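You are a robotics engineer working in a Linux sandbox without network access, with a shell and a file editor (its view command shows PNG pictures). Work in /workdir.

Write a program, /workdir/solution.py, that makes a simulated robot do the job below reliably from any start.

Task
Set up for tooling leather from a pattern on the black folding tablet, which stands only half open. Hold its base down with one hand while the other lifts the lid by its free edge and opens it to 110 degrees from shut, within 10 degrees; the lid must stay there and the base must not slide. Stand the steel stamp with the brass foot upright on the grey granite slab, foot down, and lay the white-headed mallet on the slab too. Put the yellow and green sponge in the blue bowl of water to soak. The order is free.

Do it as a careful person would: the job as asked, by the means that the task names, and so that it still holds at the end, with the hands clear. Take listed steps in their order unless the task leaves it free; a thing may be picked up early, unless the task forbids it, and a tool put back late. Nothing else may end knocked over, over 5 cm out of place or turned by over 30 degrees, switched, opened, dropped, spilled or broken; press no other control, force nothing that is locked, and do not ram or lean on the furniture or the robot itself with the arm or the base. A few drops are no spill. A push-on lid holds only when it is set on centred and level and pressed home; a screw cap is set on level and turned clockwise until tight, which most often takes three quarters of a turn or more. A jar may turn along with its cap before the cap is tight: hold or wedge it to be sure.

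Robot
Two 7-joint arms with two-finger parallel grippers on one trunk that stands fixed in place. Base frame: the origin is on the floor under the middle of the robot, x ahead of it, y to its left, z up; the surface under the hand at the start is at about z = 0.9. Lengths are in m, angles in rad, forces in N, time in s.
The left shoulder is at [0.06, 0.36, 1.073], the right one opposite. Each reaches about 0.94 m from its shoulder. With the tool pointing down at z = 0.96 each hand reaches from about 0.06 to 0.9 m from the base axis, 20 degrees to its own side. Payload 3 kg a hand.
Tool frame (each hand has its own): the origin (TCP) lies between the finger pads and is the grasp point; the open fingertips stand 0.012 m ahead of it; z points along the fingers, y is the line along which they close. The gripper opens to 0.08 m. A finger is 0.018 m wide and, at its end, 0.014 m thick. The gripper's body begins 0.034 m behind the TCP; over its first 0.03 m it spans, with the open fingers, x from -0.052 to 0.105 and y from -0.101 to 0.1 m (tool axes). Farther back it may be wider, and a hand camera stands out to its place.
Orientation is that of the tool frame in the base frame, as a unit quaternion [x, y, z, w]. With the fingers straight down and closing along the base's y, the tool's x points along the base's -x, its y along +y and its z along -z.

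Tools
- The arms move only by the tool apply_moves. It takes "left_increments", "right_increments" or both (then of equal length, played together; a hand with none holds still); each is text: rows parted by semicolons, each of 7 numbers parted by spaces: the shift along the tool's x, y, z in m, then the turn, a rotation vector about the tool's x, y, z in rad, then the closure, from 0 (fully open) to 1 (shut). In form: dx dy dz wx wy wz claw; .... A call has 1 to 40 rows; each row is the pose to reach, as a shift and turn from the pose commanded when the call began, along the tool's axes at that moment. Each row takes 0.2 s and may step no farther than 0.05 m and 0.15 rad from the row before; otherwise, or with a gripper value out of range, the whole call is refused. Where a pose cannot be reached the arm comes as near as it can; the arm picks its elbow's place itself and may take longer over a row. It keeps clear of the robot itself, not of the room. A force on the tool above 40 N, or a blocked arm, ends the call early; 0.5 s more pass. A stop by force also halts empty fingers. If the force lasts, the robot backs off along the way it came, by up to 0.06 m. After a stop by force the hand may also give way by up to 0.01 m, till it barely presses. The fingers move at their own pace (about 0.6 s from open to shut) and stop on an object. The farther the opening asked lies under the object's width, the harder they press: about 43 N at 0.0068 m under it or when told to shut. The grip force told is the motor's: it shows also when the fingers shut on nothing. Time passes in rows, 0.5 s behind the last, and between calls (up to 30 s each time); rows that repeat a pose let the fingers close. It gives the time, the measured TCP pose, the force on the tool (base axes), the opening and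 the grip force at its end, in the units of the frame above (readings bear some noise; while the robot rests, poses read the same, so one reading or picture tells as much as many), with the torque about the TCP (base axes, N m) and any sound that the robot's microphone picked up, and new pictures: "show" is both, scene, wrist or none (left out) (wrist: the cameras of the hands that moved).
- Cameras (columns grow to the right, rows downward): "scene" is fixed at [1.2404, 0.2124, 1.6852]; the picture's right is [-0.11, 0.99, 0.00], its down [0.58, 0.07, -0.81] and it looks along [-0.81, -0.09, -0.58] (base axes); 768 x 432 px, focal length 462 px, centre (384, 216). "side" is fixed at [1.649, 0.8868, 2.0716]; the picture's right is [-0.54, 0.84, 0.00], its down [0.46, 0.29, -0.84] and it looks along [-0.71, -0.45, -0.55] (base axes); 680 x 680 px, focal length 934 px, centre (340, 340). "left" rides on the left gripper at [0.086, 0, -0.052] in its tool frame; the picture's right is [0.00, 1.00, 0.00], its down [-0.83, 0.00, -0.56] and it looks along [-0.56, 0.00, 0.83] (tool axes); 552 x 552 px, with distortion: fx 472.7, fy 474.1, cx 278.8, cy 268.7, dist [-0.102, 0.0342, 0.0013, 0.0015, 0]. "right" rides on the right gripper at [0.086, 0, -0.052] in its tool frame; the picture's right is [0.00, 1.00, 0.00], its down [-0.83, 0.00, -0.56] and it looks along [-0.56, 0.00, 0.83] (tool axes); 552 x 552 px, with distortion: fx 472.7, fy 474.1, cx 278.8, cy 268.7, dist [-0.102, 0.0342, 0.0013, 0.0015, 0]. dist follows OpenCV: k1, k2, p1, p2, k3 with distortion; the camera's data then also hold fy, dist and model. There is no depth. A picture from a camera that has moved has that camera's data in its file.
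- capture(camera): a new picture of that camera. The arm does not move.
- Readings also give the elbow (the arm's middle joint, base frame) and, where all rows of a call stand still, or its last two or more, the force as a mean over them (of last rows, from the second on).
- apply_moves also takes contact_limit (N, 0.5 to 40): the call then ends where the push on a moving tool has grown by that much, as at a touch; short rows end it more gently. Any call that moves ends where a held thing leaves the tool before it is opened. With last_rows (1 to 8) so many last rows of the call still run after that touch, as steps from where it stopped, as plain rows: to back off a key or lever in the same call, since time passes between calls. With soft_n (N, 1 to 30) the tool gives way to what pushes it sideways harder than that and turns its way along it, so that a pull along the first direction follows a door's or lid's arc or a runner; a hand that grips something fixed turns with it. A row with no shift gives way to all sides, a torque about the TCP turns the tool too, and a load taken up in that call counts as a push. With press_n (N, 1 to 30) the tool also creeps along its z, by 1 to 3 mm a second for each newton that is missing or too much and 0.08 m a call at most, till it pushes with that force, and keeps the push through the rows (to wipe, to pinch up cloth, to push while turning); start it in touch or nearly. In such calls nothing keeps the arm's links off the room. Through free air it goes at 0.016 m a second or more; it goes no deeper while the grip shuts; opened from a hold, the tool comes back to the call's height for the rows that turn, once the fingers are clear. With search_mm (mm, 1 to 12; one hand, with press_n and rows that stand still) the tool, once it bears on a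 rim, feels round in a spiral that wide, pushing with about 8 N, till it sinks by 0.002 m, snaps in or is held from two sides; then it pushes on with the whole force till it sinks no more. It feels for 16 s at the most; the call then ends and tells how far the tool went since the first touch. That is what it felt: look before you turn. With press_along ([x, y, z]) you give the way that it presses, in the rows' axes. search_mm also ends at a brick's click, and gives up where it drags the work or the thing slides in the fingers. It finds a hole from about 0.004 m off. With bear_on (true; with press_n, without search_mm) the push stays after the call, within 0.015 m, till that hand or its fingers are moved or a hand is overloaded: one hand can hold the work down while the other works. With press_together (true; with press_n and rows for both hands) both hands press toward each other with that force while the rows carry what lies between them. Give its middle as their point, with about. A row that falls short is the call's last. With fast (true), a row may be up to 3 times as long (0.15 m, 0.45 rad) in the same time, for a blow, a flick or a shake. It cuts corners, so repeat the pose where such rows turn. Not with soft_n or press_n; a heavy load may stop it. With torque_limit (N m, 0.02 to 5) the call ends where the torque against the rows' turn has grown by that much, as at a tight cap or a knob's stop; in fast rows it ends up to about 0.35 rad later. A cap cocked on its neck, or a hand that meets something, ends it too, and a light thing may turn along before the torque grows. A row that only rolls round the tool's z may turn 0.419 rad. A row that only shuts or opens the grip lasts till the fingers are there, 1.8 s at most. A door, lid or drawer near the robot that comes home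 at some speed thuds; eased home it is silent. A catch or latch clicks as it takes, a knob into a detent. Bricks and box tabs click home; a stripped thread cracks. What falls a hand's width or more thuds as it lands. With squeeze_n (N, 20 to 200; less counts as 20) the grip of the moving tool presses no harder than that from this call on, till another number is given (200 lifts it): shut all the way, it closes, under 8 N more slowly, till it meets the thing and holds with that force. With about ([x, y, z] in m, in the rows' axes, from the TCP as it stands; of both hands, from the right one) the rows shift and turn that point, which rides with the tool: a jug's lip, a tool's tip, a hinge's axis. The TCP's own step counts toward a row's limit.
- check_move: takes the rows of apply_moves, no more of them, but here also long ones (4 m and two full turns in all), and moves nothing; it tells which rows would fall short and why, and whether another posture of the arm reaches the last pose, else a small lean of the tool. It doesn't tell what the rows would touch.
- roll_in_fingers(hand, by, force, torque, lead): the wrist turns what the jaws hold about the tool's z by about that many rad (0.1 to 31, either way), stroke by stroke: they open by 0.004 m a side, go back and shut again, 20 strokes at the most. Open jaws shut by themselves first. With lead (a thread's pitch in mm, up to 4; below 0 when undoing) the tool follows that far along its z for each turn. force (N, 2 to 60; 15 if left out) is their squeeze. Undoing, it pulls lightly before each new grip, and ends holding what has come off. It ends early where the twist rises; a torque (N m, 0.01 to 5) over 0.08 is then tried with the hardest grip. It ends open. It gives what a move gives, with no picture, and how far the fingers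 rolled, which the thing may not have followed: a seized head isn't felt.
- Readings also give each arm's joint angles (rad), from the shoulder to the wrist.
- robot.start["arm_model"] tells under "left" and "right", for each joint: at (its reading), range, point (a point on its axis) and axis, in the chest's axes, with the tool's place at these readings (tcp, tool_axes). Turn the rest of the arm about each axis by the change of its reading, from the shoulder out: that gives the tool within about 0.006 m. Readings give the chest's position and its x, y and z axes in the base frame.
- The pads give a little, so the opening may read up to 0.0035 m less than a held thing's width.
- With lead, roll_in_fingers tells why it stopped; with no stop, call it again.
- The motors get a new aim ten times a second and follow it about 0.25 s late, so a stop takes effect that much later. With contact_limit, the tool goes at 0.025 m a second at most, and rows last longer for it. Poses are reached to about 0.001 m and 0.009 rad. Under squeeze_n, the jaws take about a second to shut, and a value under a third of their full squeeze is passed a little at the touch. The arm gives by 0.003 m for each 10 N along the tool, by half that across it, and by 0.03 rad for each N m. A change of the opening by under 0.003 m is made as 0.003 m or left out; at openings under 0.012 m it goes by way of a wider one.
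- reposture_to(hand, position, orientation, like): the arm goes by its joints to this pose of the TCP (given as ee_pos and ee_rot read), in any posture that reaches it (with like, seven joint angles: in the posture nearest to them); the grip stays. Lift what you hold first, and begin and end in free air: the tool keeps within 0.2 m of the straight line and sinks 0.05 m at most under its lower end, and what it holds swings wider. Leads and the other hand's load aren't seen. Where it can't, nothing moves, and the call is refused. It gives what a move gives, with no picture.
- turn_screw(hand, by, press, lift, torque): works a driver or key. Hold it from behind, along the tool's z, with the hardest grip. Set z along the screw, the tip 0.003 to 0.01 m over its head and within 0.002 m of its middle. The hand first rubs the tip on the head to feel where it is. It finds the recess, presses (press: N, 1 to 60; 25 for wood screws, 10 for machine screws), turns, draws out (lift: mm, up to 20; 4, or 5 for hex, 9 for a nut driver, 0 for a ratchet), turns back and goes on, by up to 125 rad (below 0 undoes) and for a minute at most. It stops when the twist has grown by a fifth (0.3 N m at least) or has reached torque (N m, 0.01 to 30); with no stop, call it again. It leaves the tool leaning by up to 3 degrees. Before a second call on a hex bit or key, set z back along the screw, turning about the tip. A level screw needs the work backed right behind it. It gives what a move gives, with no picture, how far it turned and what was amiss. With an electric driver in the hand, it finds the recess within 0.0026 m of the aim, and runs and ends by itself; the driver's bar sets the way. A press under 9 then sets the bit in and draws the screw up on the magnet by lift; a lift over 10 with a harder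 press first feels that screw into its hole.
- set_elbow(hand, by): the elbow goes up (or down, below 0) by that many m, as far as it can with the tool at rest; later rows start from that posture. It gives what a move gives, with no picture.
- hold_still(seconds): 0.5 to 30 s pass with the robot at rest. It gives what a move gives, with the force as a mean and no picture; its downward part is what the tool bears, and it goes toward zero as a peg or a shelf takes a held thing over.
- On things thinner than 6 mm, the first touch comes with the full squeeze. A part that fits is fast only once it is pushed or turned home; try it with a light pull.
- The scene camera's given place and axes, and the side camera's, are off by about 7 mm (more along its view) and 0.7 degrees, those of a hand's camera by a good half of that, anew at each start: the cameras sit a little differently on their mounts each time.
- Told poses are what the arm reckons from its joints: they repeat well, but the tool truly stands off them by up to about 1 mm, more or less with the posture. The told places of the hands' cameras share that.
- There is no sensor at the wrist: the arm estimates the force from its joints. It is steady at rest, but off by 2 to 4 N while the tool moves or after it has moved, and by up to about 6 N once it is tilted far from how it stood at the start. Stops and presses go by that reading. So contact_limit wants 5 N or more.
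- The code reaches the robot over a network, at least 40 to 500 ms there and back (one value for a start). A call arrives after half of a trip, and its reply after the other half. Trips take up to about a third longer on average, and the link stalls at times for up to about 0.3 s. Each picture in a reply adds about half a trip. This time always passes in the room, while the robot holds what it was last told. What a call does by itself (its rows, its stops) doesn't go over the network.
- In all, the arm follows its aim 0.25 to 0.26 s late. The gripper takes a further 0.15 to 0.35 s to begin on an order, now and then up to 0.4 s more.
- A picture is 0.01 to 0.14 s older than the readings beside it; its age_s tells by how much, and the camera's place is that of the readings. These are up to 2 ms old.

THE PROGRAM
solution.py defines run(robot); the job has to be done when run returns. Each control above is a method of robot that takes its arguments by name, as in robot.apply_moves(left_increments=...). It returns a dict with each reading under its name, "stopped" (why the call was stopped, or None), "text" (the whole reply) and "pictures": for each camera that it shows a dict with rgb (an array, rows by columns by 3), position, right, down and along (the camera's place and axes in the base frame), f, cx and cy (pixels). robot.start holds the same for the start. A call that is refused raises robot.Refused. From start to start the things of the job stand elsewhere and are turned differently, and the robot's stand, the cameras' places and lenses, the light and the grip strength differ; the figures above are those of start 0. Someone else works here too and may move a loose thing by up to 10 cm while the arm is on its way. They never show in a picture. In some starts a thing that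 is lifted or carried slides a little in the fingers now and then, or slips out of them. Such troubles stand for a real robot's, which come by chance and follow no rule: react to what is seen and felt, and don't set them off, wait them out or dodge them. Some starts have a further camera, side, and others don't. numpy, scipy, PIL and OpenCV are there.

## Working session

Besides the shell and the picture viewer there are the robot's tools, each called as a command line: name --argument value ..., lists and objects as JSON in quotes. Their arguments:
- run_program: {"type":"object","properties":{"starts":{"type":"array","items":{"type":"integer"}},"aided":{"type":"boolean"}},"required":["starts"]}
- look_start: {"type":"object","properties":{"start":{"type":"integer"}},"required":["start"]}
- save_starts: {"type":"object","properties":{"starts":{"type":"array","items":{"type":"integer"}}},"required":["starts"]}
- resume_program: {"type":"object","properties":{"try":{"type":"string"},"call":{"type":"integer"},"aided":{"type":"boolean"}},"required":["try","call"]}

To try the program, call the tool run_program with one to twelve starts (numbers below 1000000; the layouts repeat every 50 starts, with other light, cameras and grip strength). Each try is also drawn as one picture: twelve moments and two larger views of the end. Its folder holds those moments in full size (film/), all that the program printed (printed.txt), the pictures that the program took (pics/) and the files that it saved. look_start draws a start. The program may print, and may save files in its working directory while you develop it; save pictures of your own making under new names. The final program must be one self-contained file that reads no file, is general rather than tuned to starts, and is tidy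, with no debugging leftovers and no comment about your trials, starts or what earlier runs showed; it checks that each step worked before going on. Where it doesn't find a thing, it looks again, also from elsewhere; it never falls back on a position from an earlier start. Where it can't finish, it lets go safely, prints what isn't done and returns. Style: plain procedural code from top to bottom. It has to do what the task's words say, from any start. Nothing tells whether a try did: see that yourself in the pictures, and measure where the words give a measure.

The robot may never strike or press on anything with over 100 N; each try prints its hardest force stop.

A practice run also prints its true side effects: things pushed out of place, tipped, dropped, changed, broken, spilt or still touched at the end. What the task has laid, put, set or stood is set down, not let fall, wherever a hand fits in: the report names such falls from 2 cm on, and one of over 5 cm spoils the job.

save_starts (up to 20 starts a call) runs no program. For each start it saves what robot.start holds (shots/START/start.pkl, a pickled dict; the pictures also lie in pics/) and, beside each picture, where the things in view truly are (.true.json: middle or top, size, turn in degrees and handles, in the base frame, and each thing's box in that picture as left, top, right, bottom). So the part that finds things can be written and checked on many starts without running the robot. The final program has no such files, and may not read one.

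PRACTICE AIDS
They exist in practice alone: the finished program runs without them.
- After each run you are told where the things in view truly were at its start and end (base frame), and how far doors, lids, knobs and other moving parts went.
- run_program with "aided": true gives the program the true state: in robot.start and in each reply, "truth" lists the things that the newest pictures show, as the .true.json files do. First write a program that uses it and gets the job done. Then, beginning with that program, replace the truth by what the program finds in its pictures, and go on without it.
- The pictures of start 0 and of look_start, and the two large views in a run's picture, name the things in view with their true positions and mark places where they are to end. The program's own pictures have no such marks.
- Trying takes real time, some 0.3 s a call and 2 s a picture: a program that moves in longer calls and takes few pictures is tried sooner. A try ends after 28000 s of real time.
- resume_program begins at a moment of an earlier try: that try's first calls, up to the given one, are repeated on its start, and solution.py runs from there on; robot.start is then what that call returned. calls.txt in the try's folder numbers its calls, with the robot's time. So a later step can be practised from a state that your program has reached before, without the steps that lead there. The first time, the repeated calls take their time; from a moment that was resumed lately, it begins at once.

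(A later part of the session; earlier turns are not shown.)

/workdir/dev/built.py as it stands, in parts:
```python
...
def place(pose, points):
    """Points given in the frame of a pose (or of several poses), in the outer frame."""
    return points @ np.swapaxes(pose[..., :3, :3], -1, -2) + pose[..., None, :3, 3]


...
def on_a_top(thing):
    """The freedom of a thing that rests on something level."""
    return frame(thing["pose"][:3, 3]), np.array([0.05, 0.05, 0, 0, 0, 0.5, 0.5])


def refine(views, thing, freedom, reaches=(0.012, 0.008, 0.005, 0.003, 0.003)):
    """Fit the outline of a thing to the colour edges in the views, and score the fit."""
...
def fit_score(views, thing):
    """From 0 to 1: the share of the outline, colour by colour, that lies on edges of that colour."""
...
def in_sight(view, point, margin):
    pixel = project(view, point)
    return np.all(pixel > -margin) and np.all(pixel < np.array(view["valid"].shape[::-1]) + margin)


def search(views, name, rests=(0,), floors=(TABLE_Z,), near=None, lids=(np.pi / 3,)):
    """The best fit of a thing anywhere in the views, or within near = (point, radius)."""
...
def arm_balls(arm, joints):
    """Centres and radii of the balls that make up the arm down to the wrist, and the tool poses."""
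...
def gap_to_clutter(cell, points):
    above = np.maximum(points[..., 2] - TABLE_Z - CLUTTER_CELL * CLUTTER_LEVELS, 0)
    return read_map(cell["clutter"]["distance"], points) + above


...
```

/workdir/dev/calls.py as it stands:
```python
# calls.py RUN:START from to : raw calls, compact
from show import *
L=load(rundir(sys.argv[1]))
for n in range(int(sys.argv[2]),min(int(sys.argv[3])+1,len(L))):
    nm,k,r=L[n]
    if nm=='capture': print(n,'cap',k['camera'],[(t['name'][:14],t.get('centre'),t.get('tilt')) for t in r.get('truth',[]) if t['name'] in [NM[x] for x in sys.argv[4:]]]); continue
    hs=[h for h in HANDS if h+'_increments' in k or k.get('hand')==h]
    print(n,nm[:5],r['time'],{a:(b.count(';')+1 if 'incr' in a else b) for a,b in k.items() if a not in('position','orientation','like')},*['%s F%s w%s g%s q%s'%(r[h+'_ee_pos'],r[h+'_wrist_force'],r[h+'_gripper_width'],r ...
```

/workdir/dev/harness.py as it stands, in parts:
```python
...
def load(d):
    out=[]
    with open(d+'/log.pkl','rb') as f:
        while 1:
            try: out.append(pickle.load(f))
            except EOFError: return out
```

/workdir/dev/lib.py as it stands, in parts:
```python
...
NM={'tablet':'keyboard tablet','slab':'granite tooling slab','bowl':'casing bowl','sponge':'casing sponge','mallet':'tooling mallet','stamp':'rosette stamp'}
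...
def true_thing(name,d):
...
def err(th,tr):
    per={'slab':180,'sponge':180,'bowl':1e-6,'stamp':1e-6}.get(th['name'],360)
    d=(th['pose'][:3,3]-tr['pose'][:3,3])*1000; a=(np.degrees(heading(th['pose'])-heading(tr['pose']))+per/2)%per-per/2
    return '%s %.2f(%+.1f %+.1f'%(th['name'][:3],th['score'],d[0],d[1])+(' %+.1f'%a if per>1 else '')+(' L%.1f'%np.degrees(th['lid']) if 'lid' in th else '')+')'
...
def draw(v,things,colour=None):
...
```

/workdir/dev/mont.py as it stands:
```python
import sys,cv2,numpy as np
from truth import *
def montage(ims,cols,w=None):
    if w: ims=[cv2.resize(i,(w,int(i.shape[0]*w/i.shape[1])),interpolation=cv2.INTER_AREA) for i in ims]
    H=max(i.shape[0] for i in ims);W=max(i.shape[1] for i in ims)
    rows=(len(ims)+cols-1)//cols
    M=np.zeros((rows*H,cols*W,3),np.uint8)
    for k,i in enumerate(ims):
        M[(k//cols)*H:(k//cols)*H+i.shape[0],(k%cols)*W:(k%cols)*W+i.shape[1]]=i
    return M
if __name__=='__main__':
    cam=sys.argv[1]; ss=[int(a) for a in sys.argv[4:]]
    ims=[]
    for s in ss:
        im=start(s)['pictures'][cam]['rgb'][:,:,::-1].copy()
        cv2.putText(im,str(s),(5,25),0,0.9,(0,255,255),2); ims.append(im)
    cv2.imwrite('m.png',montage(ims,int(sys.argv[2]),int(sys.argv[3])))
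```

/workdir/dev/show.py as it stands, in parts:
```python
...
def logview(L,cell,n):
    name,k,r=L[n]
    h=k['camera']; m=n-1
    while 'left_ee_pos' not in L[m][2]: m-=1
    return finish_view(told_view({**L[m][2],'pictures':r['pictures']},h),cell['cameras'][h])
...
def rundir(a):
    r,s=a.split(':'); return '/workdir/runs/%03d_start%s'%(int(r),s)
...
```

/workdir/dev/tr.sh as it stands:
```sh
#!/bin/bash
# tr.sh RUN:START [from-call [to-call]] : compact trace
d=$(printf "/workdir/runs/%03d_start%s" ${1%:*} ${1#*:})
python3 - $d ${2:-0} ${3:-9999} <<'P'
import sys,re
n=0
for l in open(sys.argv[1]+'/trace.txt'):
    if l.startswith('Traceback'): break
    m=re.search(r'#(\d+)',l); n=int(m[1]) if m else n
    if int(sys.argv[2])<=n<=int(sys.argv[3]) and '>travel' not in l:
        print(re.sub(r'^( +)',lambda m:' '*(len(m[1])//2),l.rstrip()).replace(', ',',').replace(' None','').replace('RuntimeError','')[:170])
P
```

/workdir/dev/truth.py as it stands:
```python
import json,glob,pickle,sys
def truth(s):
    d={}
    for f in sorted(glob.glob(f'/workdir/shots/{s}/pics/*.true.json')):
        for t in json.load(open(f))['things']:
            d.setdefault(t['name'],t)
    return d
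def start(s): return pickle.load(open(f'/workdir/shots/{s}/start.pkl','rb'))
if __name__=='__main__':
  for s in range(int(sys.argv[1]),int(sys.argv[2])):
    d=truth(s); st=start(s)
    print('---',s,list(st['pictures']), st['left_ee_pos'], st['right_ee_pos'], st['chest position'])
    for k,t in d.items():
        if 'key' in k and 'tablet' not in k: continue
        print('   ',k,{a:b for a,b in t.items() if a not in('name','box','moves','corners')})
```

```bash
cd /workdir; cat dev/lib.py; cat dev/probe.py; cat dev/t5.py
```

```text
import glob,sys
_src=''.join(open(f).read() for f in sorted(glob.glob('/workdir/dev/src/*.py')))
open('/workdir/dev/built.py','w').write(_src)
from built import *
from harness import load
from truth import truth,start
from mont import montage
import time,pickle,os
np.set_printoptions(precision=4,suppress=True,linewidth=170)
NM={'tablet':'keyboard tablet','slab':'granite tooling slab','bowl':'casing bowl','sponge':'casing sponge','mallet':'tooling mallet','stamp':'rosette stamp'}
SS=(0,2,3,4,10,15,17,24,27,28,33,43)
def true_thing(name,d):
    t=d[NM[name]]; c=np.array(t.get('centre') or t['top'])*[1,1,0]+[0,0,0.9]
    if name=='sponge':
        k=np.array(t['corners']); e=k[1]-k[0]; 
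        if np.linalg.norm(e[:2])<0.075: e=k[2]-k[1]
        yaw=np.arctan2(e[1],e[0])
    else: yaw=np.radians(t['yaw'])
    if name=='tablet':
        l=d['tablet lid']; return {'name':name,'pose':frame(c,Z*(yaw+np.pi/2)),'lid':np.radians(l['now'])}
    if name=='mallet': c=c+0.1073*np.array([np.cos(yaw),np.sin(yaw),0]); yaw+=np.pi
    return {'name':name,'pose':frame(c,Z*yaw)@RESTS[name][0]}
def err(th,tr):
    per={'slab':180,'sponge':180,'bowl':1e-6,'stamp':1e-6}.get(th['name'],360)
    d=(th['pose'][:3,3]-tr['pose'][:3,3])*1000; a=(np.degrees(heading(th['pose'])-heading(tr['pose']))+per/2)%per-per/2
    return '%s %.2f(%+.1f %+.1f'%(th['name'][:3],th['score'],d[0],d[1])+(' %+.1f'%a if per>1 else '')+(' L%.1f'%np.degrees(th['lid']) if 'lid' in th else '')+')'
def survey_views(d,n=7):
    L=load(d)[:n]; V=[told_view(r,h) for _,_,r in L for h in HANDS if h in r.get('pictures',{})]
    f=d+'/cams.pkl'
    if not os.path.exists(f): pickle.dump(calibrate(V),open(f,'wb'))
    cams=pickle.load(open(f,'rb'))
    return [finish_view(v,cams[v['hand']]) for v in V],cams
def draw(v,things,colour=None):
    im=v['rgb'][:,:,::-1].copy() if colour is None else cv2.cvtColor((match(colour,v['tones'])*255).astype(np.uint8),cv2.COLOR_GRAY2BGR)
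    im[cv2.morphologyEx(v['valid'],cv2.MORPH_GRADIENT,np.ones((2,2)))>0]=(255,0,255)
    for t in things:
        if 'pose' in t:
            for k,s,p,n in outline(v,t):
                for q in p: cv2.circle(im,tuple(np.round(q*8).astype(int)),8,(0,255,0) if colour is None else (0,0,255),-1,cv2.LINE_AA,3)
    return im
import numpy as np
def tr(r,name):
    for x in r.get('truth') or []:
        if x['name']==name: return x['centre'],x.get('tilt')
def run(robot):
    r=robot.start; h='right'; name='rosette stamp'
    def mv(dz,w,n=3,dy=0,dx=0,wz=0,wy=0,**k):
        r=robot.apply_moves(**{h+'_increments':';'.join('%f %f %f 0 %f %f %f'%(dx*(i+1)/n,dy*(i+1)/n,dz*(i+1)/n,wy*(i+1)/n,wz*(i+1)/n,1-w/0.08) for i in range(n))},show='wrist',**k)
        print(dz,w,r[h+'_ee_pos'],r[h+'_gripper_width'],r[h+'_grip_force'],r[h+'_wrist_force'],tr(r,name),r['stopped'])
    EXP
# offline planning on all layouts (truth things + shifted clutter of start 0)
from lib import *
import built
T0,C0=pickle.load(open('scene_%d.pkl'%4,'rb')); slab0=true_thing('slab',truth(4))['pose'][:3,3]
def mk(s):
    d=truth(s); st=dict(start(s)); T={n:true_thing(n,d) for n in PARTS}
    sh=np.round((T['slab']['pose'][:3,3]-slab0)[:2]/CLUTTER_CELL).astype(int)
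    C={k:ndimage.shift(v.astype(np.float32),[*sh,0][:v.ndim],order=0,mode='nearest').astype(v.dtype) for k,v in C0.items()}
    cell={"reading":st,"things":T,"clutter":C,"held":None,"doubts":set(),"arms":{h:read_arm(st,h) for h in HANDS},"opening":dict.fromkeys(HANDS,0.08),"relays":dict.fromkeys(GOAL,0),"troubles":dict.fromkeys(PARTS,0)}
    for h in HANDS:
        g=aim_poses(posture(h,0.38,0.52,1.3)); q=track(cell['arms'][h],np.array([PARKED_JOINTS]),np.array([[g,g,g]]))[0][0,-1]
        st[h+'_joint angles']=q.tolist(); st[h+'_ee_pos']=g[:3,3].tolist(); st[h+'_ee_rot']=[0,1,0,0]
    return cell
if __name__=='__main__':
  for s in range(int(sys.argv[1]),int(sys.argv[2])):
    try: cell=mk(s)
    except KeyError as e: print(s,'missing',e); continue
    out=[]
    for n in GOAL:
        c,h,g,r=choose_transfer(cell,n); out.append('%s %.1f%s%s'%(n[:2],c,h[0],'R' if r else ''))
    for n in GOAL: cell['things'].pop(n)
    P=plan_opening(cell)
    print(s,*out,'ta %.1f'%P[0],P[1][0] if len(P)>1 else '',end=' | ',flush=True)
```

```bash
cd /workdir/dev; cat > sp.py <<'E'
# sponge in bowl: truth at the end of runs + last close picture
from show import *
ims=[]
for a in sys.argv[1:]:
    d=rundir(a); L=load(d); last=None; first=None
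    bowl=None
    for n,(nm,k,r) in enumerate(L):
        T={t['name']:t for t in r.get('truth') or []}
        if NM['bowl'] in T: bowl=T[NM['bowl']]
        if NM['sponge'] in T and bowl is not None:
            s=T[NM['sponge']]; c=np.array(s.get('centre')); b=np.array(bowl.get('centre') or bowl['top'])
            if np.linalg.norm(c[:2]-b[:2])<0.03 and c[2]<0.955:
                if nm=='capture' and first is None: first=(n,s,b)
                last=(n,s,b)
    if first:
        for n,s,b in (first,last): print(a,n,(np.array(s['centre'])-b*[1,1,0]).round(4),{k:v for k,v in s.items() if k not in('centre','name','corners','box','size','handles','top')})
        n=first[0]; im=L[n][2]['pictures'][L[n][1]['camera']]['rgb'][:,:,::-1].copy(); cv2.putText(im,a,(5,20),0,0.7,(0,255,255),2); ims.append(im)
cv2.imwrite('m.png',montage(ims,4,w=380))
E
python sp.py 13:1 13:2 13:5 13:7 13:8 13:11 13:14 13:15 8:2 8:3 8:6 8:9 2>&1 | cut -c1-200
```

```text
13:1 132 [0.    0.    0.944] {'top_z': 0.96}
13:1 219 [0.    0.    0.944] {'top_z': 0.96}
13:2 161 [0.    0.001 0.943] {'top_z': 0.964}
13:2 221 [0.    0.001 0.943] {'top_z': 0.964}
13:5 131 [0.    0.    0.941] {'top_z': 0.959}
13:5 188 [0.    0.    0.941] {'top_z': 0.959}
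13:7 203 [ 0.001 -0.001  0.944] {'top_z': 0.96}
13:7 334 [ 0.001 -0.001  0.944] {'top_z': 0.96}
13:8 161 [-0.001  0.     0.944] {'top_z': 0.968}
13:8 216 [-0.001  0.     0.944] {'top_z': 0.968}
13:11 160 [0.    0.    0.942] {'top_z': 0.962}
13:11 215 [0.    0.    0.942] {'top_z': 0.962}
13:14 194 [0.    0.    0.942] {'top_z': 0.961}
13:14 249 [0.    0.    0.942] {'top_z': 0.961}
13:15 97 [0.    0.    0.942] {'top_z': 0.96}
13:15 297 [0.    0.    0.942] {'top_z': 0.96}
8:2 178 [0.    0.    0.941] {'top_z': 0.964}
8:2 239 [0.    0.    0.941] {'top_z': 0.964}
8:3 111 [0.    0.    0.942] {'top_z': 0.961}
8:3 288 [0.    0.    0.942] {'top_z': 0.961}
8:6 173 [0.    0.    0.941] {'top_z': 0.961}
8:6 283 [0.    0.    0.941] {'top_z': 0.961}
8:9 193 [0.    0.    0.941] {'top_z': 0.964}
8:9 299 [0.    0.    0.941] {'top_z': 0.964}
```

View /workdir/dev/m.png

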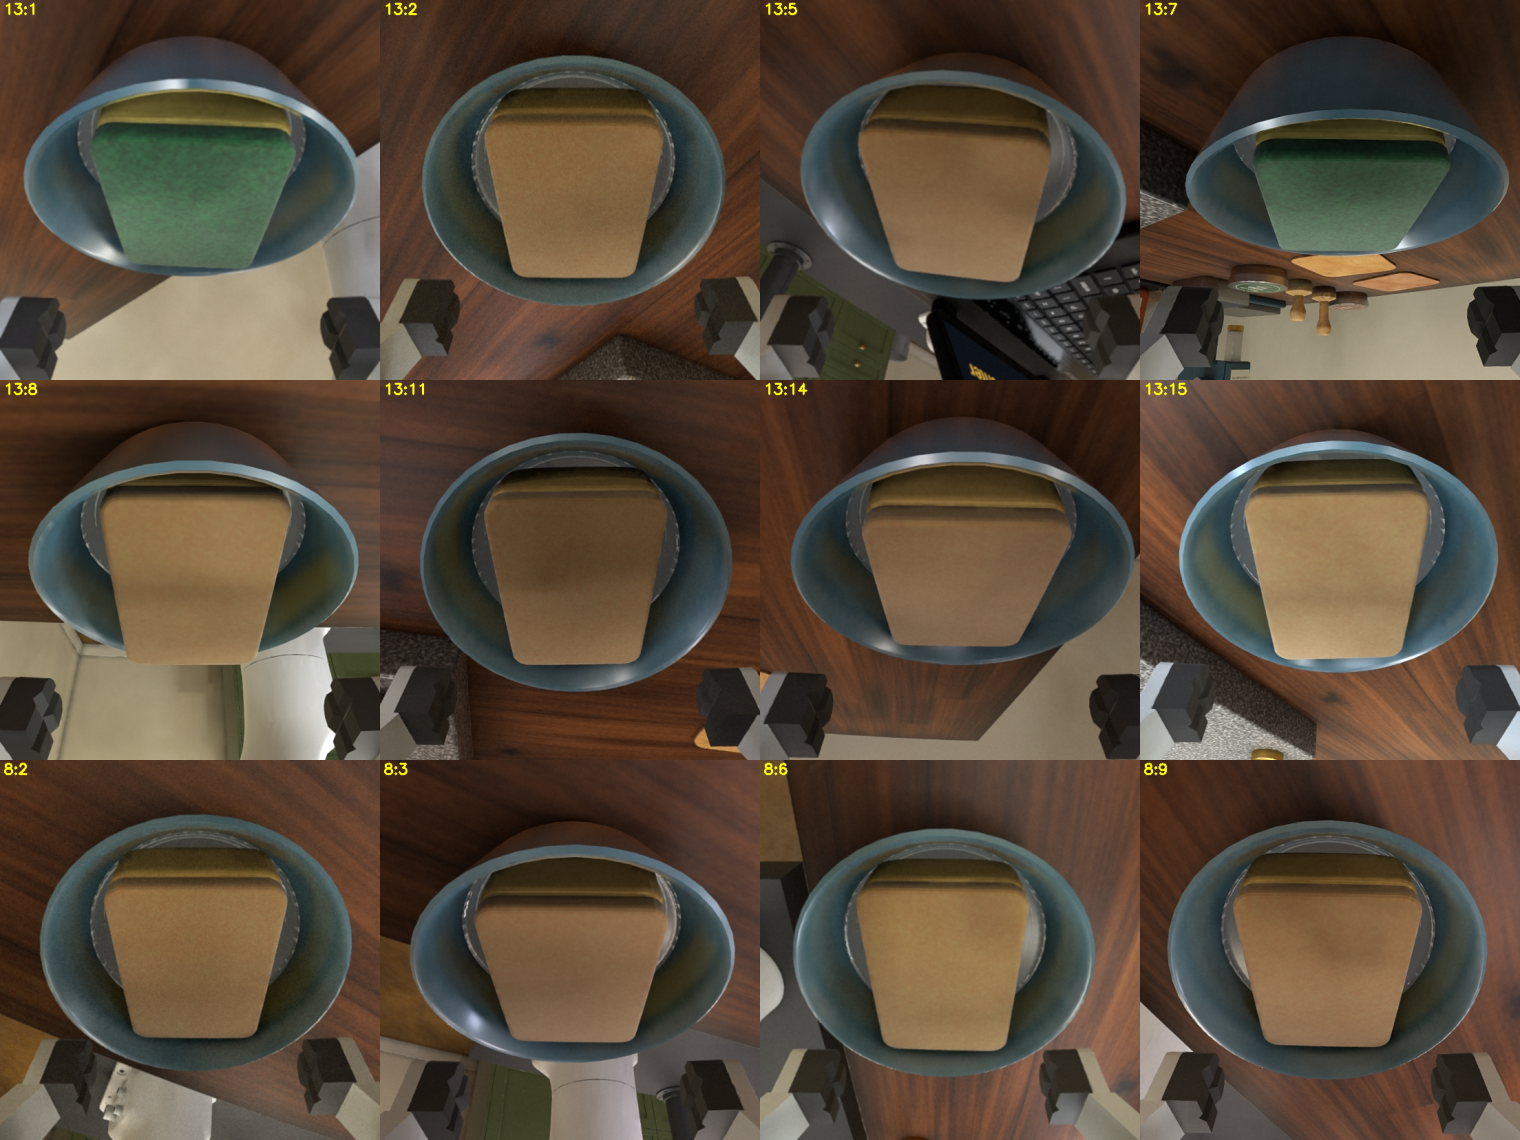

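```bash
cd /workdir/dev; python calls.py 13:1 118 132 sponge | cut -c1-200; echo; python calls.py 13:5 118 131 sponge | cut -c1-200
```

```text
118 apply 225.0 {'right_increments': 21} [0.5027, 0.0293, 1.1343] F[1.6, -0.3, -0.4] w0.0441 g5.3 q[1.51, 0.16, -0.93, 1.79, 0.43, 1.32, -1.84] 
119 apply 229.7 {'right_increments': 20} [0.315, 0.3146, 1.1331] F[3.0, 0.7, 0.6] w0.0441 g5.2 q[1.66, 0.53, -0.7, 1.34, 0.62, 1.29, -1.24] 
120 hold_ 230.8 {'seconds': 0.5} 
121 cap right [('casing sponge', [0.317, 0.313, 1.118], None)]
122 apply 235.8 {'right_increments': 21} [0.3125, 0.3149, 0.9745] F[0.7, 0.0, 1.1] w0.0441 g5.3 q[1.66, 0.63, -0.62, 1.58, 0.77, 0.98, -1.41] 
123 apply 238.6 {'right_increments': 11, 'contact_limit': 6} [0.3126, 0.3148, 0.9539] F[1.7, 1.0, 1.4] w0.0441 g5.4 q[1.65, 0.66, -0.6, 1.59, 0.79, 0.94, -1.43] 
124 apply 240.2 {'right_increments': 3} [0.3125, 0.3147, 0.9539] F[1.5, 0.7, 1.0] w0.0741 g0.1 q[1.65, 0.66, -0.6, 1.6, 0.79, 0.94, -1.43] 
125 apply 241.7 {'right_increments': 4} [0.3141, 0.3121, 0.9633] F[2.9, 2.2, -0.3] w0.0741 g0.1 q[1.65, 0.64, -0.61, 1.6, 0.78, 0.95, -1.43] 
126 apply 243.3 {'right_increments': 3} [0.3141, 0.312, 0.9633] F[2.9, 2.2, 0.0] w0.08 g0.0 q[1.65, 0.64, -0.61, 1.6, 0.78, 0.95, -1.43] 
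127 apply 245.3 {'right_increments': 7} [0.3232, 0.2988, 1.011] F[0.5, -0.3, -0.1] w0.08 g0.0 q[1.68, 0.56, -0.67, 1.61, 0.73, 1.02, -1.41] 
128 apply 247.9 {'right_increments': 3, 'squeeze_n': 20} [0.3232, 0.2987, 1.0109] F[0.3, -0.1, -0.2] w0.0449 g0.1 q[1.68, 0.56, -0.67, 1.61, 0.73, 1.02, -1.41] 
129 hold_ 249.1 {'seconds': 0.6} 
130 apply 250.9 {'right_increments': 3} [0.3231, 0.2987, 1.0109] F[0.2, -0.8, -0.2] w0.08 g0.0 q[1.68, 0.56, -0.67, 1.61, 0.73, 1.02, -1.41] 
131 hold_ 252.0 {'seconds': 0.5} 
132 cap right [('casing sponge', [0.314, 0.315, 0.944], None)]

118 apply 242.1 {'left_increments': 17} [0.3633, 0.1404, 1.0285] F[0.0, -0.5, -0.1] w0.049 g3.7 q[0.86, -0.41, -0.3, 2.57, 0.06, 1.11, -1.6] 
119 hold_ 243.3 {'seconds': 0.5} 
120 cap left [('casing sponge', [0.361, 0.142, 1.014], None)]
121 apply 246.0 {'left_increments': 8} [0.3635, 0.1415, 0.9721] F[-0.9, -1.8, -0.1] w0.049 g3.9 q[0.87, -0.32, -0.31, 2.65, 0.09, 0.94, -1.65] 
122 apply 248.9 {'left_increments': 11, 'contact_limit': 6} [0.3637, 0.1419, 0.9506] F[0.1, -0.9, 2.3] w0.049 g3.8 q[0.87, -0.27, -0.32, 2.67, 0.1, 0.87, -1.67] 
123 apply 250.5 {'left_increments': 3} [0.3633, 0.142, 0.9511] F[-1.5, 0.8, 2.7] w0.0738 g0.0 q[0.87, -0.27, -0.31, 2.68, 0.1, 0.87, -1.67] 
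124 apply 252.0 {'left_increments': 4} [0.3649, 0.1421, 0.9605] F[0.4, 0.4, 1.2] w0.0741 g0.0 q[0.87, -0.29, -0.31, 2.66, 0.1, 0.9, -1.66] 
125 apply 253.6 {'left_increments': 3} [0.365, 0.1421, 0.9606] F[0.5, 0.3, 1.0] w0.08 g0.1 q[0.87, -0.29, -0.31, 2.66, 0.1, 0.9, -1.66] 
126 apply 255.7 {'left_increments': 7} [0.3758, 0.1456, 1.0097] F[0.2, -1.2, 0.0] w0.08 g0.0 q[0.84, -0.36, -0.3, 2.58, 0.06, 1.05, -1.64] 
127 apply 258.6 {'left_increments': 3, 'squeeze_n': 20} [0.3758, 0.1455, 1.0096] F[0.1, -1.2, 0.2] w0.049 g0.0 q[0.84, -0.36, -0.3, 2.58, 0.06, 1.05, -1.64] 
128 hold_ 260.0 {'seconds': 0.6} 
129 apply 261.7 {'left_increments': 3} [0.3758, 0.1455, 1.0096] F[0.1, -1.2, 0.1] w0.08 g0.0 q[0.84, -0.36, -0.3, 2.58, 0.06, 1.05, -1.64] 
130 hold_ 262.9 {'seconds': 0.5} 
131 cap left [('casing sponge', [0.362, 0.141, 0.941], None)]
```

```bash
cd /workdir/dev; ./tr.sh 13:7 76 110 | head -50; echo ...; ./tr.sh 13:7 204 245 | head -50; python calls.py 13:7 234 239 | cut -c1-260
```

```text
  <close_on #76 True
   <refine #78 <stamp 0.49 P[0.2808,0.1699,0.9046][-0.9,-1.2,1.9]>
  <seen_in_hand #78 [P[0.0177,-0.0,0.0663][163.9,-59.2,-19.6],0.4929]
 <follow #79 l [0.2774,0.1725,0.9983] F[0.5,-0.1,-2.3] w0.0148 g21.3
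 >look_in_hand #79 t=170.2
   <refine #81 <stamp 0.49 P[0.2804,0.1707,0.9294][-1.3,-1.8,1.9]>
  <seen_in_hand #81 [P[0.0179,-0.0003,0.0665][163.6,-59.1,-20.6],0.4903]
 >carry #81 t=171.7  [A(60,4,4),A(60,)] 0.0350
  !follow ('the left hand did not arrive: stopped in row 14 (left hand): the held thing left the tool; the commanded pose is now the measured one')
 !carry ('the stamp slipped from the fingers')
!transfer ('the stamp slipped from the fingers')
>get_clear #83 t=182.1
  <follow #85 l [0.3801,0.5195,1.3011] F[0.6,-1.3,-1.3] w0.0 g19.4
>find_again #86 t=195.3  stamp left
  <follow #87 l [0.5496,0.2902,1.2499] F[1.3,-1.0,-1.0] w0.08 g0.0
  <follow #90 l [0.5948,0.1791,1.2494] F[-0.6,0.3,-0.8] w0.08 g0.1
  <follow #94 l [0.6227,0.3851,1.2501] F[-0.8,0.9,0.0] w0.08 g0.1
 <search #96 <stamp 0.72 P[0.7908,0.197,0.917][-48.9,85.9,44.5]>  cpu 2.1
>get_clear #96 t=214.7
  <follow #97 l [0.3802,0.5206,1.3002] F[0.7,-0.5,-0.6] w0.08 g0.2
<choose_transfer #98 [9.0018,left,P[-0.004,0.0,0.0696][121.1,-0.0,133.2],False]  cpu 2.1
<choose_transfer #98 [2.2769,right,P[-0.0,0.0,0.013][-176.1,-0.0,-37.4],False]
>transfer #98 t=222.5  sponge [right,P[-0.0,0.0,0.013][-176.1,-0.0,-37.4],False]
 >pick #98 t=222.5  right sponge P[-0.0,0.0,0.013][-176.1,-0.0,-37.4]
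   <follow #99 r [0.3779,-0.3264,1.0013] F[0.4,0.4,0.3] w0.0795 g0.1
  <refine #101 <sponge 1.00 P[0.3483,-0.3117,0.916][0.0,0.0,152.3]>
  <follow #102 r [0.3633,-0.3191,0.9662] F[1.5,1.1,1.1] w0.0795 g0.0
  <refine #104 <sponge 1.00 P[0.3482,-0.3114,0.916][0.0,0.0,152.3]>
  <follow #105 r [0.3478,-0.3114,0.9292] F[0.6,1.3,0.3] w0.0795 g0.0
   <set_opening #106 0.0441 r [0.3483,-0.3114,0.9294] F[0.4,1.5,2.9] w0.0441 g5.6
  <close_on #107 True
   <refine #109 <sponge 0.69 P[0.3477,-0.3118,0.915][-1.1,0.1,152.3]>
  <seen_in_hand #109 [P[-0.0056,-0.0003,0.0139][175.8,0.0,38.7],0.6851]
 <follow #110 r [0.3482,-0.312,0.9538] F[0.6,0.6,-1.8] w0.0438 g5.0
 >look_in_hand #110 t=245.4
...
   <follow #204 r [0.3208,0.2338,1.2504] F[0.7,0.6,-0.4] w0.08 g0.0
   <follow #207 r [0.2426,0.2623,1.2493] F[-0.2,0.4,0.1] w0.08 g0.2
   <follow #211 r [0.3939,0.1958,1.2496] F[-1.2,-0.2,-1.2] w0.08 g0.0
  <sponge_soaks #213 False
  <search #213 <sponge 0.83 P[0.4097,0.4398,0.938][0.0,0.0,53.8]>
>get_clear #213 t=469.0
  <follow #215 r [0.3801,-0.5202,1.3017] F[0.6,2.9,-0.3] w0.08 g0.1
<choose_transfer #216 [8.9816,left,P[-0.004,0.0,0.0696][121.1,-0.0,133.2],False]  cpu 2.0
<choose_transfer #216 [inf,left,None,False]
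<plan_opening #216 [1.6914,left,P[0.222,0.08,0.0][-69.3,-69.3,69.3],P[0.0933,-0.1016,0.0278][-39.5,-147.5,-20.5]]
>open_lid #216 t=480.7  [left,P[0.222,0.08,0.0][-69.3,-69.3,69.3],P[0.0933,-0.1016,0.0278][-39.5,-147.5,-20.5]]
  <follow #217 r [0.4674,-0.2248,0.9893] F[0.2,0.1,1.2] w0.0 g0.0
  <follow #218 l [0.3945,-0.0203,1.1634] F[-1.2,-0.4,1.8] w0.0499 g0.1
 <refine #222 <tablet 0.94 P[0.3492,-0.1007,0.9][0.0,0.0,0.2] L60.0>
 >hold_base #222 t=500.2  right P[0.0933,-0.1016,0.0278][-39.5,-147.5,-20.5]
  <follow #223 r [0.443,-0.2016,0.9397] F[1.8,1.4,1.5] w0.0 g0.0
  <feel_down #224 True r [0.443,-0.2019,0.9269] F[1.8,3.2,1.7] w0.0 g0.1
 >swing_lid #225 t=508.5  left P[0.222,0.08,0.0][-69.3,-69.3,69.3]
  <follow #226 l [0.3614,-0.0208,1.1136] F[-0.6,-0.4,-0.1] w0.0499 g0.1
  <set_opening #227 0.0116 l [0.3618,-0.0208,1.1136] F[1.3,-1.4,0.6] w0.0116 g19.2
  <set_opening #231 0.0505 l [0.1735,-0.0212,1.1293] F[-0.2,-0.2,-0.3] w0.0505 g0.1
 <follow #232 l [0.152,-0.0218,1.1875] F[0.9,-0.9,-1.1] w0.0505 g0.1
 <follow #233 r [0.4642,-0.2234,0.9697] F[-0.3,1.6,1.1] w0.0 g0.1
>get_clear #233 t=531.4
  <follow #234 l [0.3801,0.5206,1.2988] F[-0.3,-0.2,0.1] w0.0505 g0.2
  <follow #235 r [0.382,-0.5199,1.301] F[1.0,1.9,-0.2] w0.0 g0.0
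<choose_transfer #235 [8.7255,left,P[-0.004,0.0,0.0696][121.1,-0.0,133.2],False]
<choose_transfer #235 [inf,left,None,False]
>transfer #235 t=540.7  stamp [left,P[-0.004,0.0,0.0696][121.1,-0.0,133.2],False]
 >pick #235 t=540.7  left stamp P[-0.004,0.0,0.0696][121.1,-0.0,133.2]
   !follow ('the left hand did not arrive: stopped in row 18 (left hand): the force on the tool passed its limit at 40 N (the readings are from after the stop); the comma
  !travel ('the left hand did not arrive: stopped in row 18 (left hand): the force on the tool passed its limit at 40 N (the readings are from after the stop); the comman
 !pick ('the left hand did not arrive: stopped in row 18 (left hand): the force on the tool passed its limit at 40 N (the readings are from after the stop); the commanded
!transfer ('the left hand did not arrive: stopped in row 18 (left hand): the force on the tool passed its limit at 40 N (the readings are from after the stop); the comman
>get_clear #237 t=553.2
  <follow #239 l [0.3813,0.5209,1.3015] F[0.5,-0.8,-1.4] w0.0606 g0.1
>find_again #239 t=561.9  stamp left
  <follow #240 l [0.6733,0.2232,1.2504] F[0.6,-0.5,-1.0] w0.08 g0.1
  <follow #243 l [0.6663,0.1261,1.2497] F[0.7,0.7,-0.1] w0.08 g0.0
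234 apply 536.5 {'left_increments': 21} [0.3801, 0.5206, 1.2988] F[-0.3, -0.2, 0.1] w0.0505 g0.2 q[0.2, -0.66, -0.42, 2.03, -0.26, 1.72, -0.18] 
235 apply 540.7 {'right_increments': 16} [0.382, -0.5199, 1.301] F[1.0, 1.9, -0.2] w0.0 g0.0 q[0.02, -0.61, -0.31, 2.02, -0.18, 1.71, -0.26] 
236 apply 548.8 {'left_increments': 18} [0.5896, 0.322, 1.3333] F[0.5, 0.4, -1.8] w0.0606 g0.0 q[0.66, -0.01, -0.58, 1.4, -0.0, 1.75, -1.68] 
237 apply 553.2 {'left_increments': 18} [0.8085, 0.2602, 1.0283] F[-0.7, -0.7, 1.5] w0.0606 g0.0 q[0.43, 0.79, -0.5, 1.07, 0.36, 1.35, -2.12] stopped in row 18 (left hand): the force on the tool passed its limit 
238 apply 557.6 {'left_increments': 17} [0.5789, 0.3328, 1.3311] F[0.0, 0.4, 0.5] w0.0606 g0.1 q[0.65, -0.06, -0.56, 1.45, -0.03, 1.74, -1.58] 
239 apply 561.9 {'left_increments': 17} [0.3813, 0.5209, 1.3015] F[0.5, -0.8, -1.4] w0.0606 g0.1 q[0.22, -0.66, -0.43, 2.02, -0.26, 1.73, -0.18] 
```

```bash
cd /workdir/dev; python - <<'E' 2>&1 | cut -c1-600
from show import *
d=rundir('13:7'); L=load(d); cell=pickle.load(open(d+'/cell.pkl','rb'))
print(L[237][2]['text'][:900])
r=L[237][2]; print(r['left_ee_rot'], r['left_elbow'])
ims=[]
for n in (96,242,245,249):
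    while L[n][0]!='capture': n+=1
    v=logview(L,cell,n); im=v['rgb'][:,:,::-1].copy()
    arm=cell['arms']['left']; q=np.array([r['left_joint angles']]); c,rad,tools=arm_balls(arm,q)
    P=np.r_[c[0],place(tools,BODY_BALLS[:,:3])[0]]; R=np.r_[rad,BODY_BALLS[:,3]]
    ims.append(im)
g=gap_to_clutter(cell,P)-R; print(np.c_[P,R,g][np.argsort(g)[:6]])
H=cell['clutter']['height']; im=cv2.applyColorMap(np.clip(H/0.2*255,0,255).astype(np.uint8),cv2.COLORMAP_JET); im=cv2.resize(im,None,fx=3,fy=3,interpolation=cv2.INTER_NEAREST)
for p,rr in zip(P,R):
    if p[2]<1.15: cv2.circle(im,tuple(((p[1::-1]-MAP_CORNER[::-1])/CLUTTER_CELL*3).astype(int)),int(rr/CLUTTER_CELL*3),(255,255,255),1)
ims.append(cv2.resize(im[:,200:200+im.shape[0]+200],(552,552)))
ims.append(cv2.resize(L[0][2]['pictures']['scene']['rgb'][:,168:600,::-1],(552,552)))
cv2.imwrite('m.png',montage(ims,3,w=500))
E
```

```text
time: 553.2
left_ee_pos: [0.8085, 0.2602, 1.0283]
left_ee_rot: [0.869, 0.495, 0.001, 0.001]
left_wrist_force: [-0.7, -0.7, 1.5]
left_torque: [0.02, -0.13, 0.09]
left_gripper_width: 0.0606
left_grip_force: 0.0
left_joint angles: [0.428, 0.794, -0.497, 1.073, 0.36, 1.349, -2.122]
left_elbow: [0.328, 0.281, 1.2431]
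right_ee_pos: [0.3818, -0.5195, 1.3012]
right_ee_rot: [-0.002, 1.0, 0.0, -0.003]
right_wrist_force: [0.6, 1.2, 0.7]
right_torque: [-0.19, 0.0, 0.09]
right_gripper_width: 0.0
right_grip_force: 0.1
right_joint angles: [0.023, -0.609, -0.311, 2.021, -0.18, 1.709, -0.262]
right_elbow: [-0.0561, -0.388, 1.3769]
left joints allow a turn about the tool's z of: [1.571, -4.363]
chest position: [0.0001, -0.0, 1.073]
chest axes: [[1.0, 0.0, 0.0001], [0.0, 1.0, 0.0], [-0.0001, 0.0, 1.0]]
stops so far: 1, the hardest at 40 N
stopped in row 18 (left hand): the force on the tool passed its limi
[0.869, 0.495, 0.001, 0.001] [0.328, 0.281, 1.2431]
[[0.8533 0.3348 1.0856 0.024  0.0059]
 [0.8868 0.2265 1.0831 0.02   0.0174]
 [0.8746 0.2059 1.0832 0.02   0.0247]
 [0.8626 0.2409 1.114  0.02   0.0273]
 [0.8627 0.2408 1.083  0.02   0.0274]
 [0.8081 0.2594 1.1637 0.052  0.0278]]
```

View /workdir/dev/m.png

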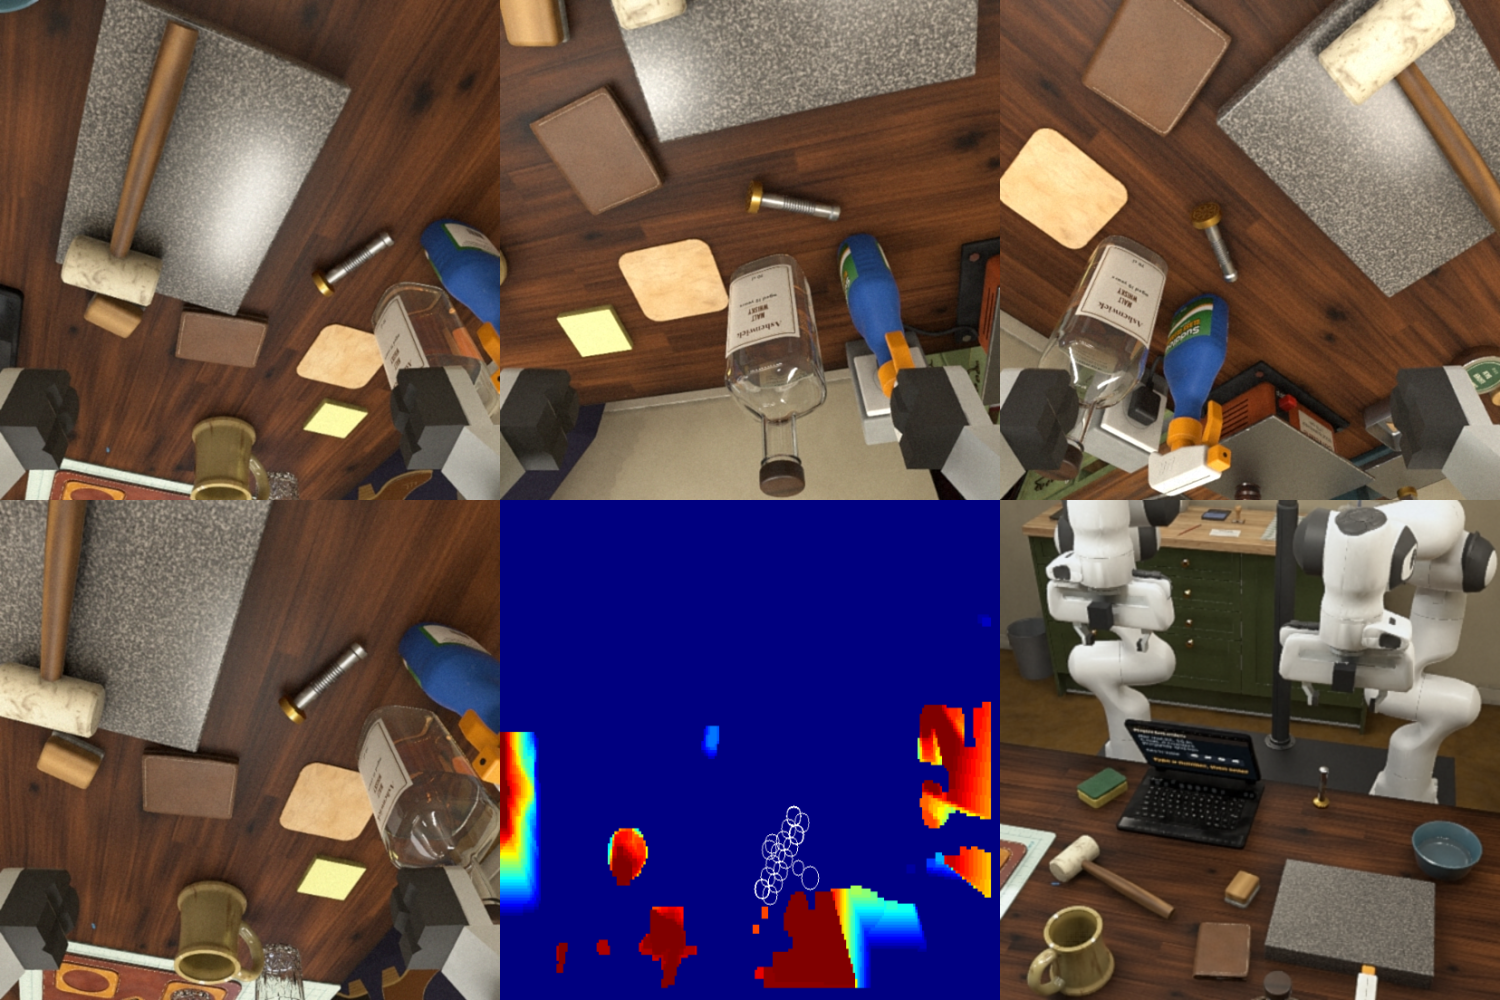

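```bash
cd /workdir/dev; cat > lidset.py <<'E'
# dataset: final overview views with the lid open
from show import *
out={}
for a in sys.argv[1:]:
    d=rundir(a); L=load(d); cell=pickle.load(open(d+'/cell.pkl','rb'))
    ns=[int(re.search(r'#(\d+)',l)[1]) for l in open(d+'/trace.txt') if '>inspect' in l]
    if not ns: continue
    caps=[n for n in range(ns[-1],len(L)) if L[n][0]=='capture'][:12]
    T={}
    for n in range(caps[-1]+1):
        for t in L[n][2].get('truth') or []: T[t['name']]=t
    try: th=true_thing('tablet',T)
    except KeyError: continue
    if th['lid']<1.5: continue
    V=[logview(L,cell,n) for n in caps]
    out[a]=([dict(v,tones=v['tones'].astype(np.float16),valid=v['valid']>0.5) for v in V if in_sight(v,th['pose'][:3,3],100)],th)
    print(a,len(out[a][0]),np.degrees(th['lid']).round(1),end=' | ')
pickle.dump(out,open('lidset.pkl','wb'))
E
python lidset.py 13:1 13:2 13:5 13:7 13:8 13:11 13:14 13:15 8:2 8:3 8:5 8:6 8:7 8:9 8:10 8:15 2>&1 | tail -3 | cut -c1-600
cat > t8.py <<'E'
from lib import *
D=pickle.load(open('lidset.pkl','rb')); ims=[]
for a,(V,th) in D.items():
    V=[dict(v,tones=v['tones'].astype(np.float32),valid=v['valid'].astype(np.float32)) for v in V]
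    o=[]
    for dl in (0,-8,8):
        t=dict(th,lid=th['lid']+np.radians(dl)); f=refine(V,t,on_a_top(t),(0.014, 0.01, 0.007, 0.004, 0.002, 0.002)); o.append('%+.1f(%.2f)'%(np.degrees(f['lid']-th['lid']),f['score']))
    print(a,'%.2f'%fit_score(V,th),*o,err(f,th))
    if a in sys.argv[1:]: ims+=[draw(v,[th]) for v in V[:4]]+[draw(v,[th],'black') for v in V[:4]]
if ims: cv2.imwrite('m.png',montage(ims,4,w=380))
E
python t8.py 13:15 13:5; ./tr.sh 13:15 112 135 | head -20
```

```text
13:1 9 109.9 | 13:2 9 109.9 | 13:5 8 110.8 | 13:7 8 110.5 | 13:8 9 110.2 | 13:11 9 110.4 | 13:14 8 110.4 | 13:15 9 110.1 | 8:2 9 110.4 | 8:3 9 110.0 | 8:5 9 110.7 | 8:6 7 110.9 | 8:7 8 110.5 | 8:9 9 110.5 | 8:10 9 110.4 | 8:15 9 110.0 | 
13:1 0.96 +0.1(0.97) -6.7(0.68) +4.7(0.65) tab 0.65(-0.5 +0.4 +0.4 L114.6)
13:2 0.94 +0.0(0.94) -7.8(0.64) +4.2(0.70) tab 0.70(-1.5 +0.7 -0.0 L114.1)
13:5 0.91 +0.5(0.90) -7.5(0.80) +1.4(0.90) tab 0.90(-0.1 +1.7 +0.5 L112.2)
13:7 0.91 +0.2(0.92) -7.7(0.81) +0.5(0.92) tab 0.92(+0.2 -0.8 +0.1 L111.0)
13:8 0.91 +0.4(0.91) -7.6(0.83) +0.4(0.91) tab 0.91(-1.0 -0.5 +0.4 L110.6)
13:11 0.86 +0.5(0.86) -6.2(0.88) +6.3(0.82) tab 0.82(+0.5 +0.5 +0.1 L116.7)
13:14 0.85 +0.2(0.85) -6.5(0.87) +4.0(0.80) tab 0.80(-0.6 +0.5 +0.1 L114.4)
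13:15 0.90 -0.4(0.94) -5.2(0.65) +3.1(0.69) tab 0.69(+0.2 +0.9 +0.1 L113.2)
8:2 0.95 +0.1(0.95) -7.9(0.63) +3.3(0.72) tab 0.72(-1.5 +0.2 -0.1 L113.7)
8:3 0.92 +0.0(0.93) -9.3(0.77) +6.8(0.77) tab 0.77(-0.3 +0.2 -0.3 L116.8)
8:5 0.91 +0.4(0.92) -7.6(0.81) +0.4(0.92) tab 0.92(+0.2 +1.0 -0.4 L111.1)
8:6 0.85 -0.2(0.85) -7.5(0.84) +0.3(0.85) tab 0.85(-0.5 +0.5 +0.2 L111.2)
8:7 0.92 +0.3(0.92) -7.7(0.80) +0.8(0.92) tab 0.92(-0.4 +0.0 +0.4 L111.3)
8:9 0.82 -0.1(0.84) -7.0(0.85) +6.5(0.80) tab 0.80(-0.9 +1.9 +0.4 L117.0)
8:10 0.85 +0.3(0.86) -7.1(0.87) +6.0(0.84) tab 0.84(+0.1 -0.2 +0.4 L116.4)
8:15 0.89 -0.3(0.92) -6.2(0.62) +4.5(0.66) tab 0.66(-0.2 +0.8 -0.1 L114.5)
  <set_opening #112 0.0115 r [0.5255,-0.141,1.1131] F[1.1,1.7,0.3] w0.0115 g17.0
  <set_opening #116 0.0506 r [0.6293,-0.2988,1.1301] F[0.7,1.9,-0.8] w0.0506 g0.1
 <follow #117 r [0.6419,-0.3164,1.1847] F[-1.4,-1.0,-1.1] w0.0506 g0.1
 !follow ('the left hand did not arrive: it fell short')
!open_lid ('the left hand did not arrive: it fell short')
>get_clear #118 t=246.9
  <follow #119 r [0.379,-0.5194,1.3] F[-1.2,0.7,1.0] w0.0506 g0.1
  <follow #122 l [0.3804,0.5204,1.2997] F[1.1,0.7,2.3] w0.0 g9.5
>find_again #122 t=261.4  tablet right
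  <follow #123 r [0.3879,-0.2197,1.25] F[0.0,-0.1,-0.1] w0.08 g0.0
  <follow #126 r [0.4029,-0.1026,1.2503] F[-1.4,-2.2,0.5] w0.08 g0.0
  <follow #130 r [0.4843,-0.2934,1.2498] F[-0.7,0.5,0.6] w0.08 g0.0
 <search #132 <tablet 0.81 P[0.4977,-0.1706,0.9][0.0,0.0,122.1] L121.8>
>get_clear #132 t=277.9
  <follow #133 r [0.3792,-0.5202,1.3001] F[-0.8,-0.9,0.4] w0.08 g0.2
<choose_transfer #133 [1.6167,left,P[0.0429,-0.0,0.002][0.8,167.4,14.7],False]
>transfer #133 t=283.1  mallet [left,P[0.0429,-0.0,0.002][0.8,167.4,14.7],False]
 >pick #133 t=283.1  left mallet P[0.0429,-0.0,0.002][0.8,167.4,14.7]
   <follow #135 l [0.7273,-0.1111,1.0051] F[0.3,-0.5,1.4] w0.0506 g0.0
```

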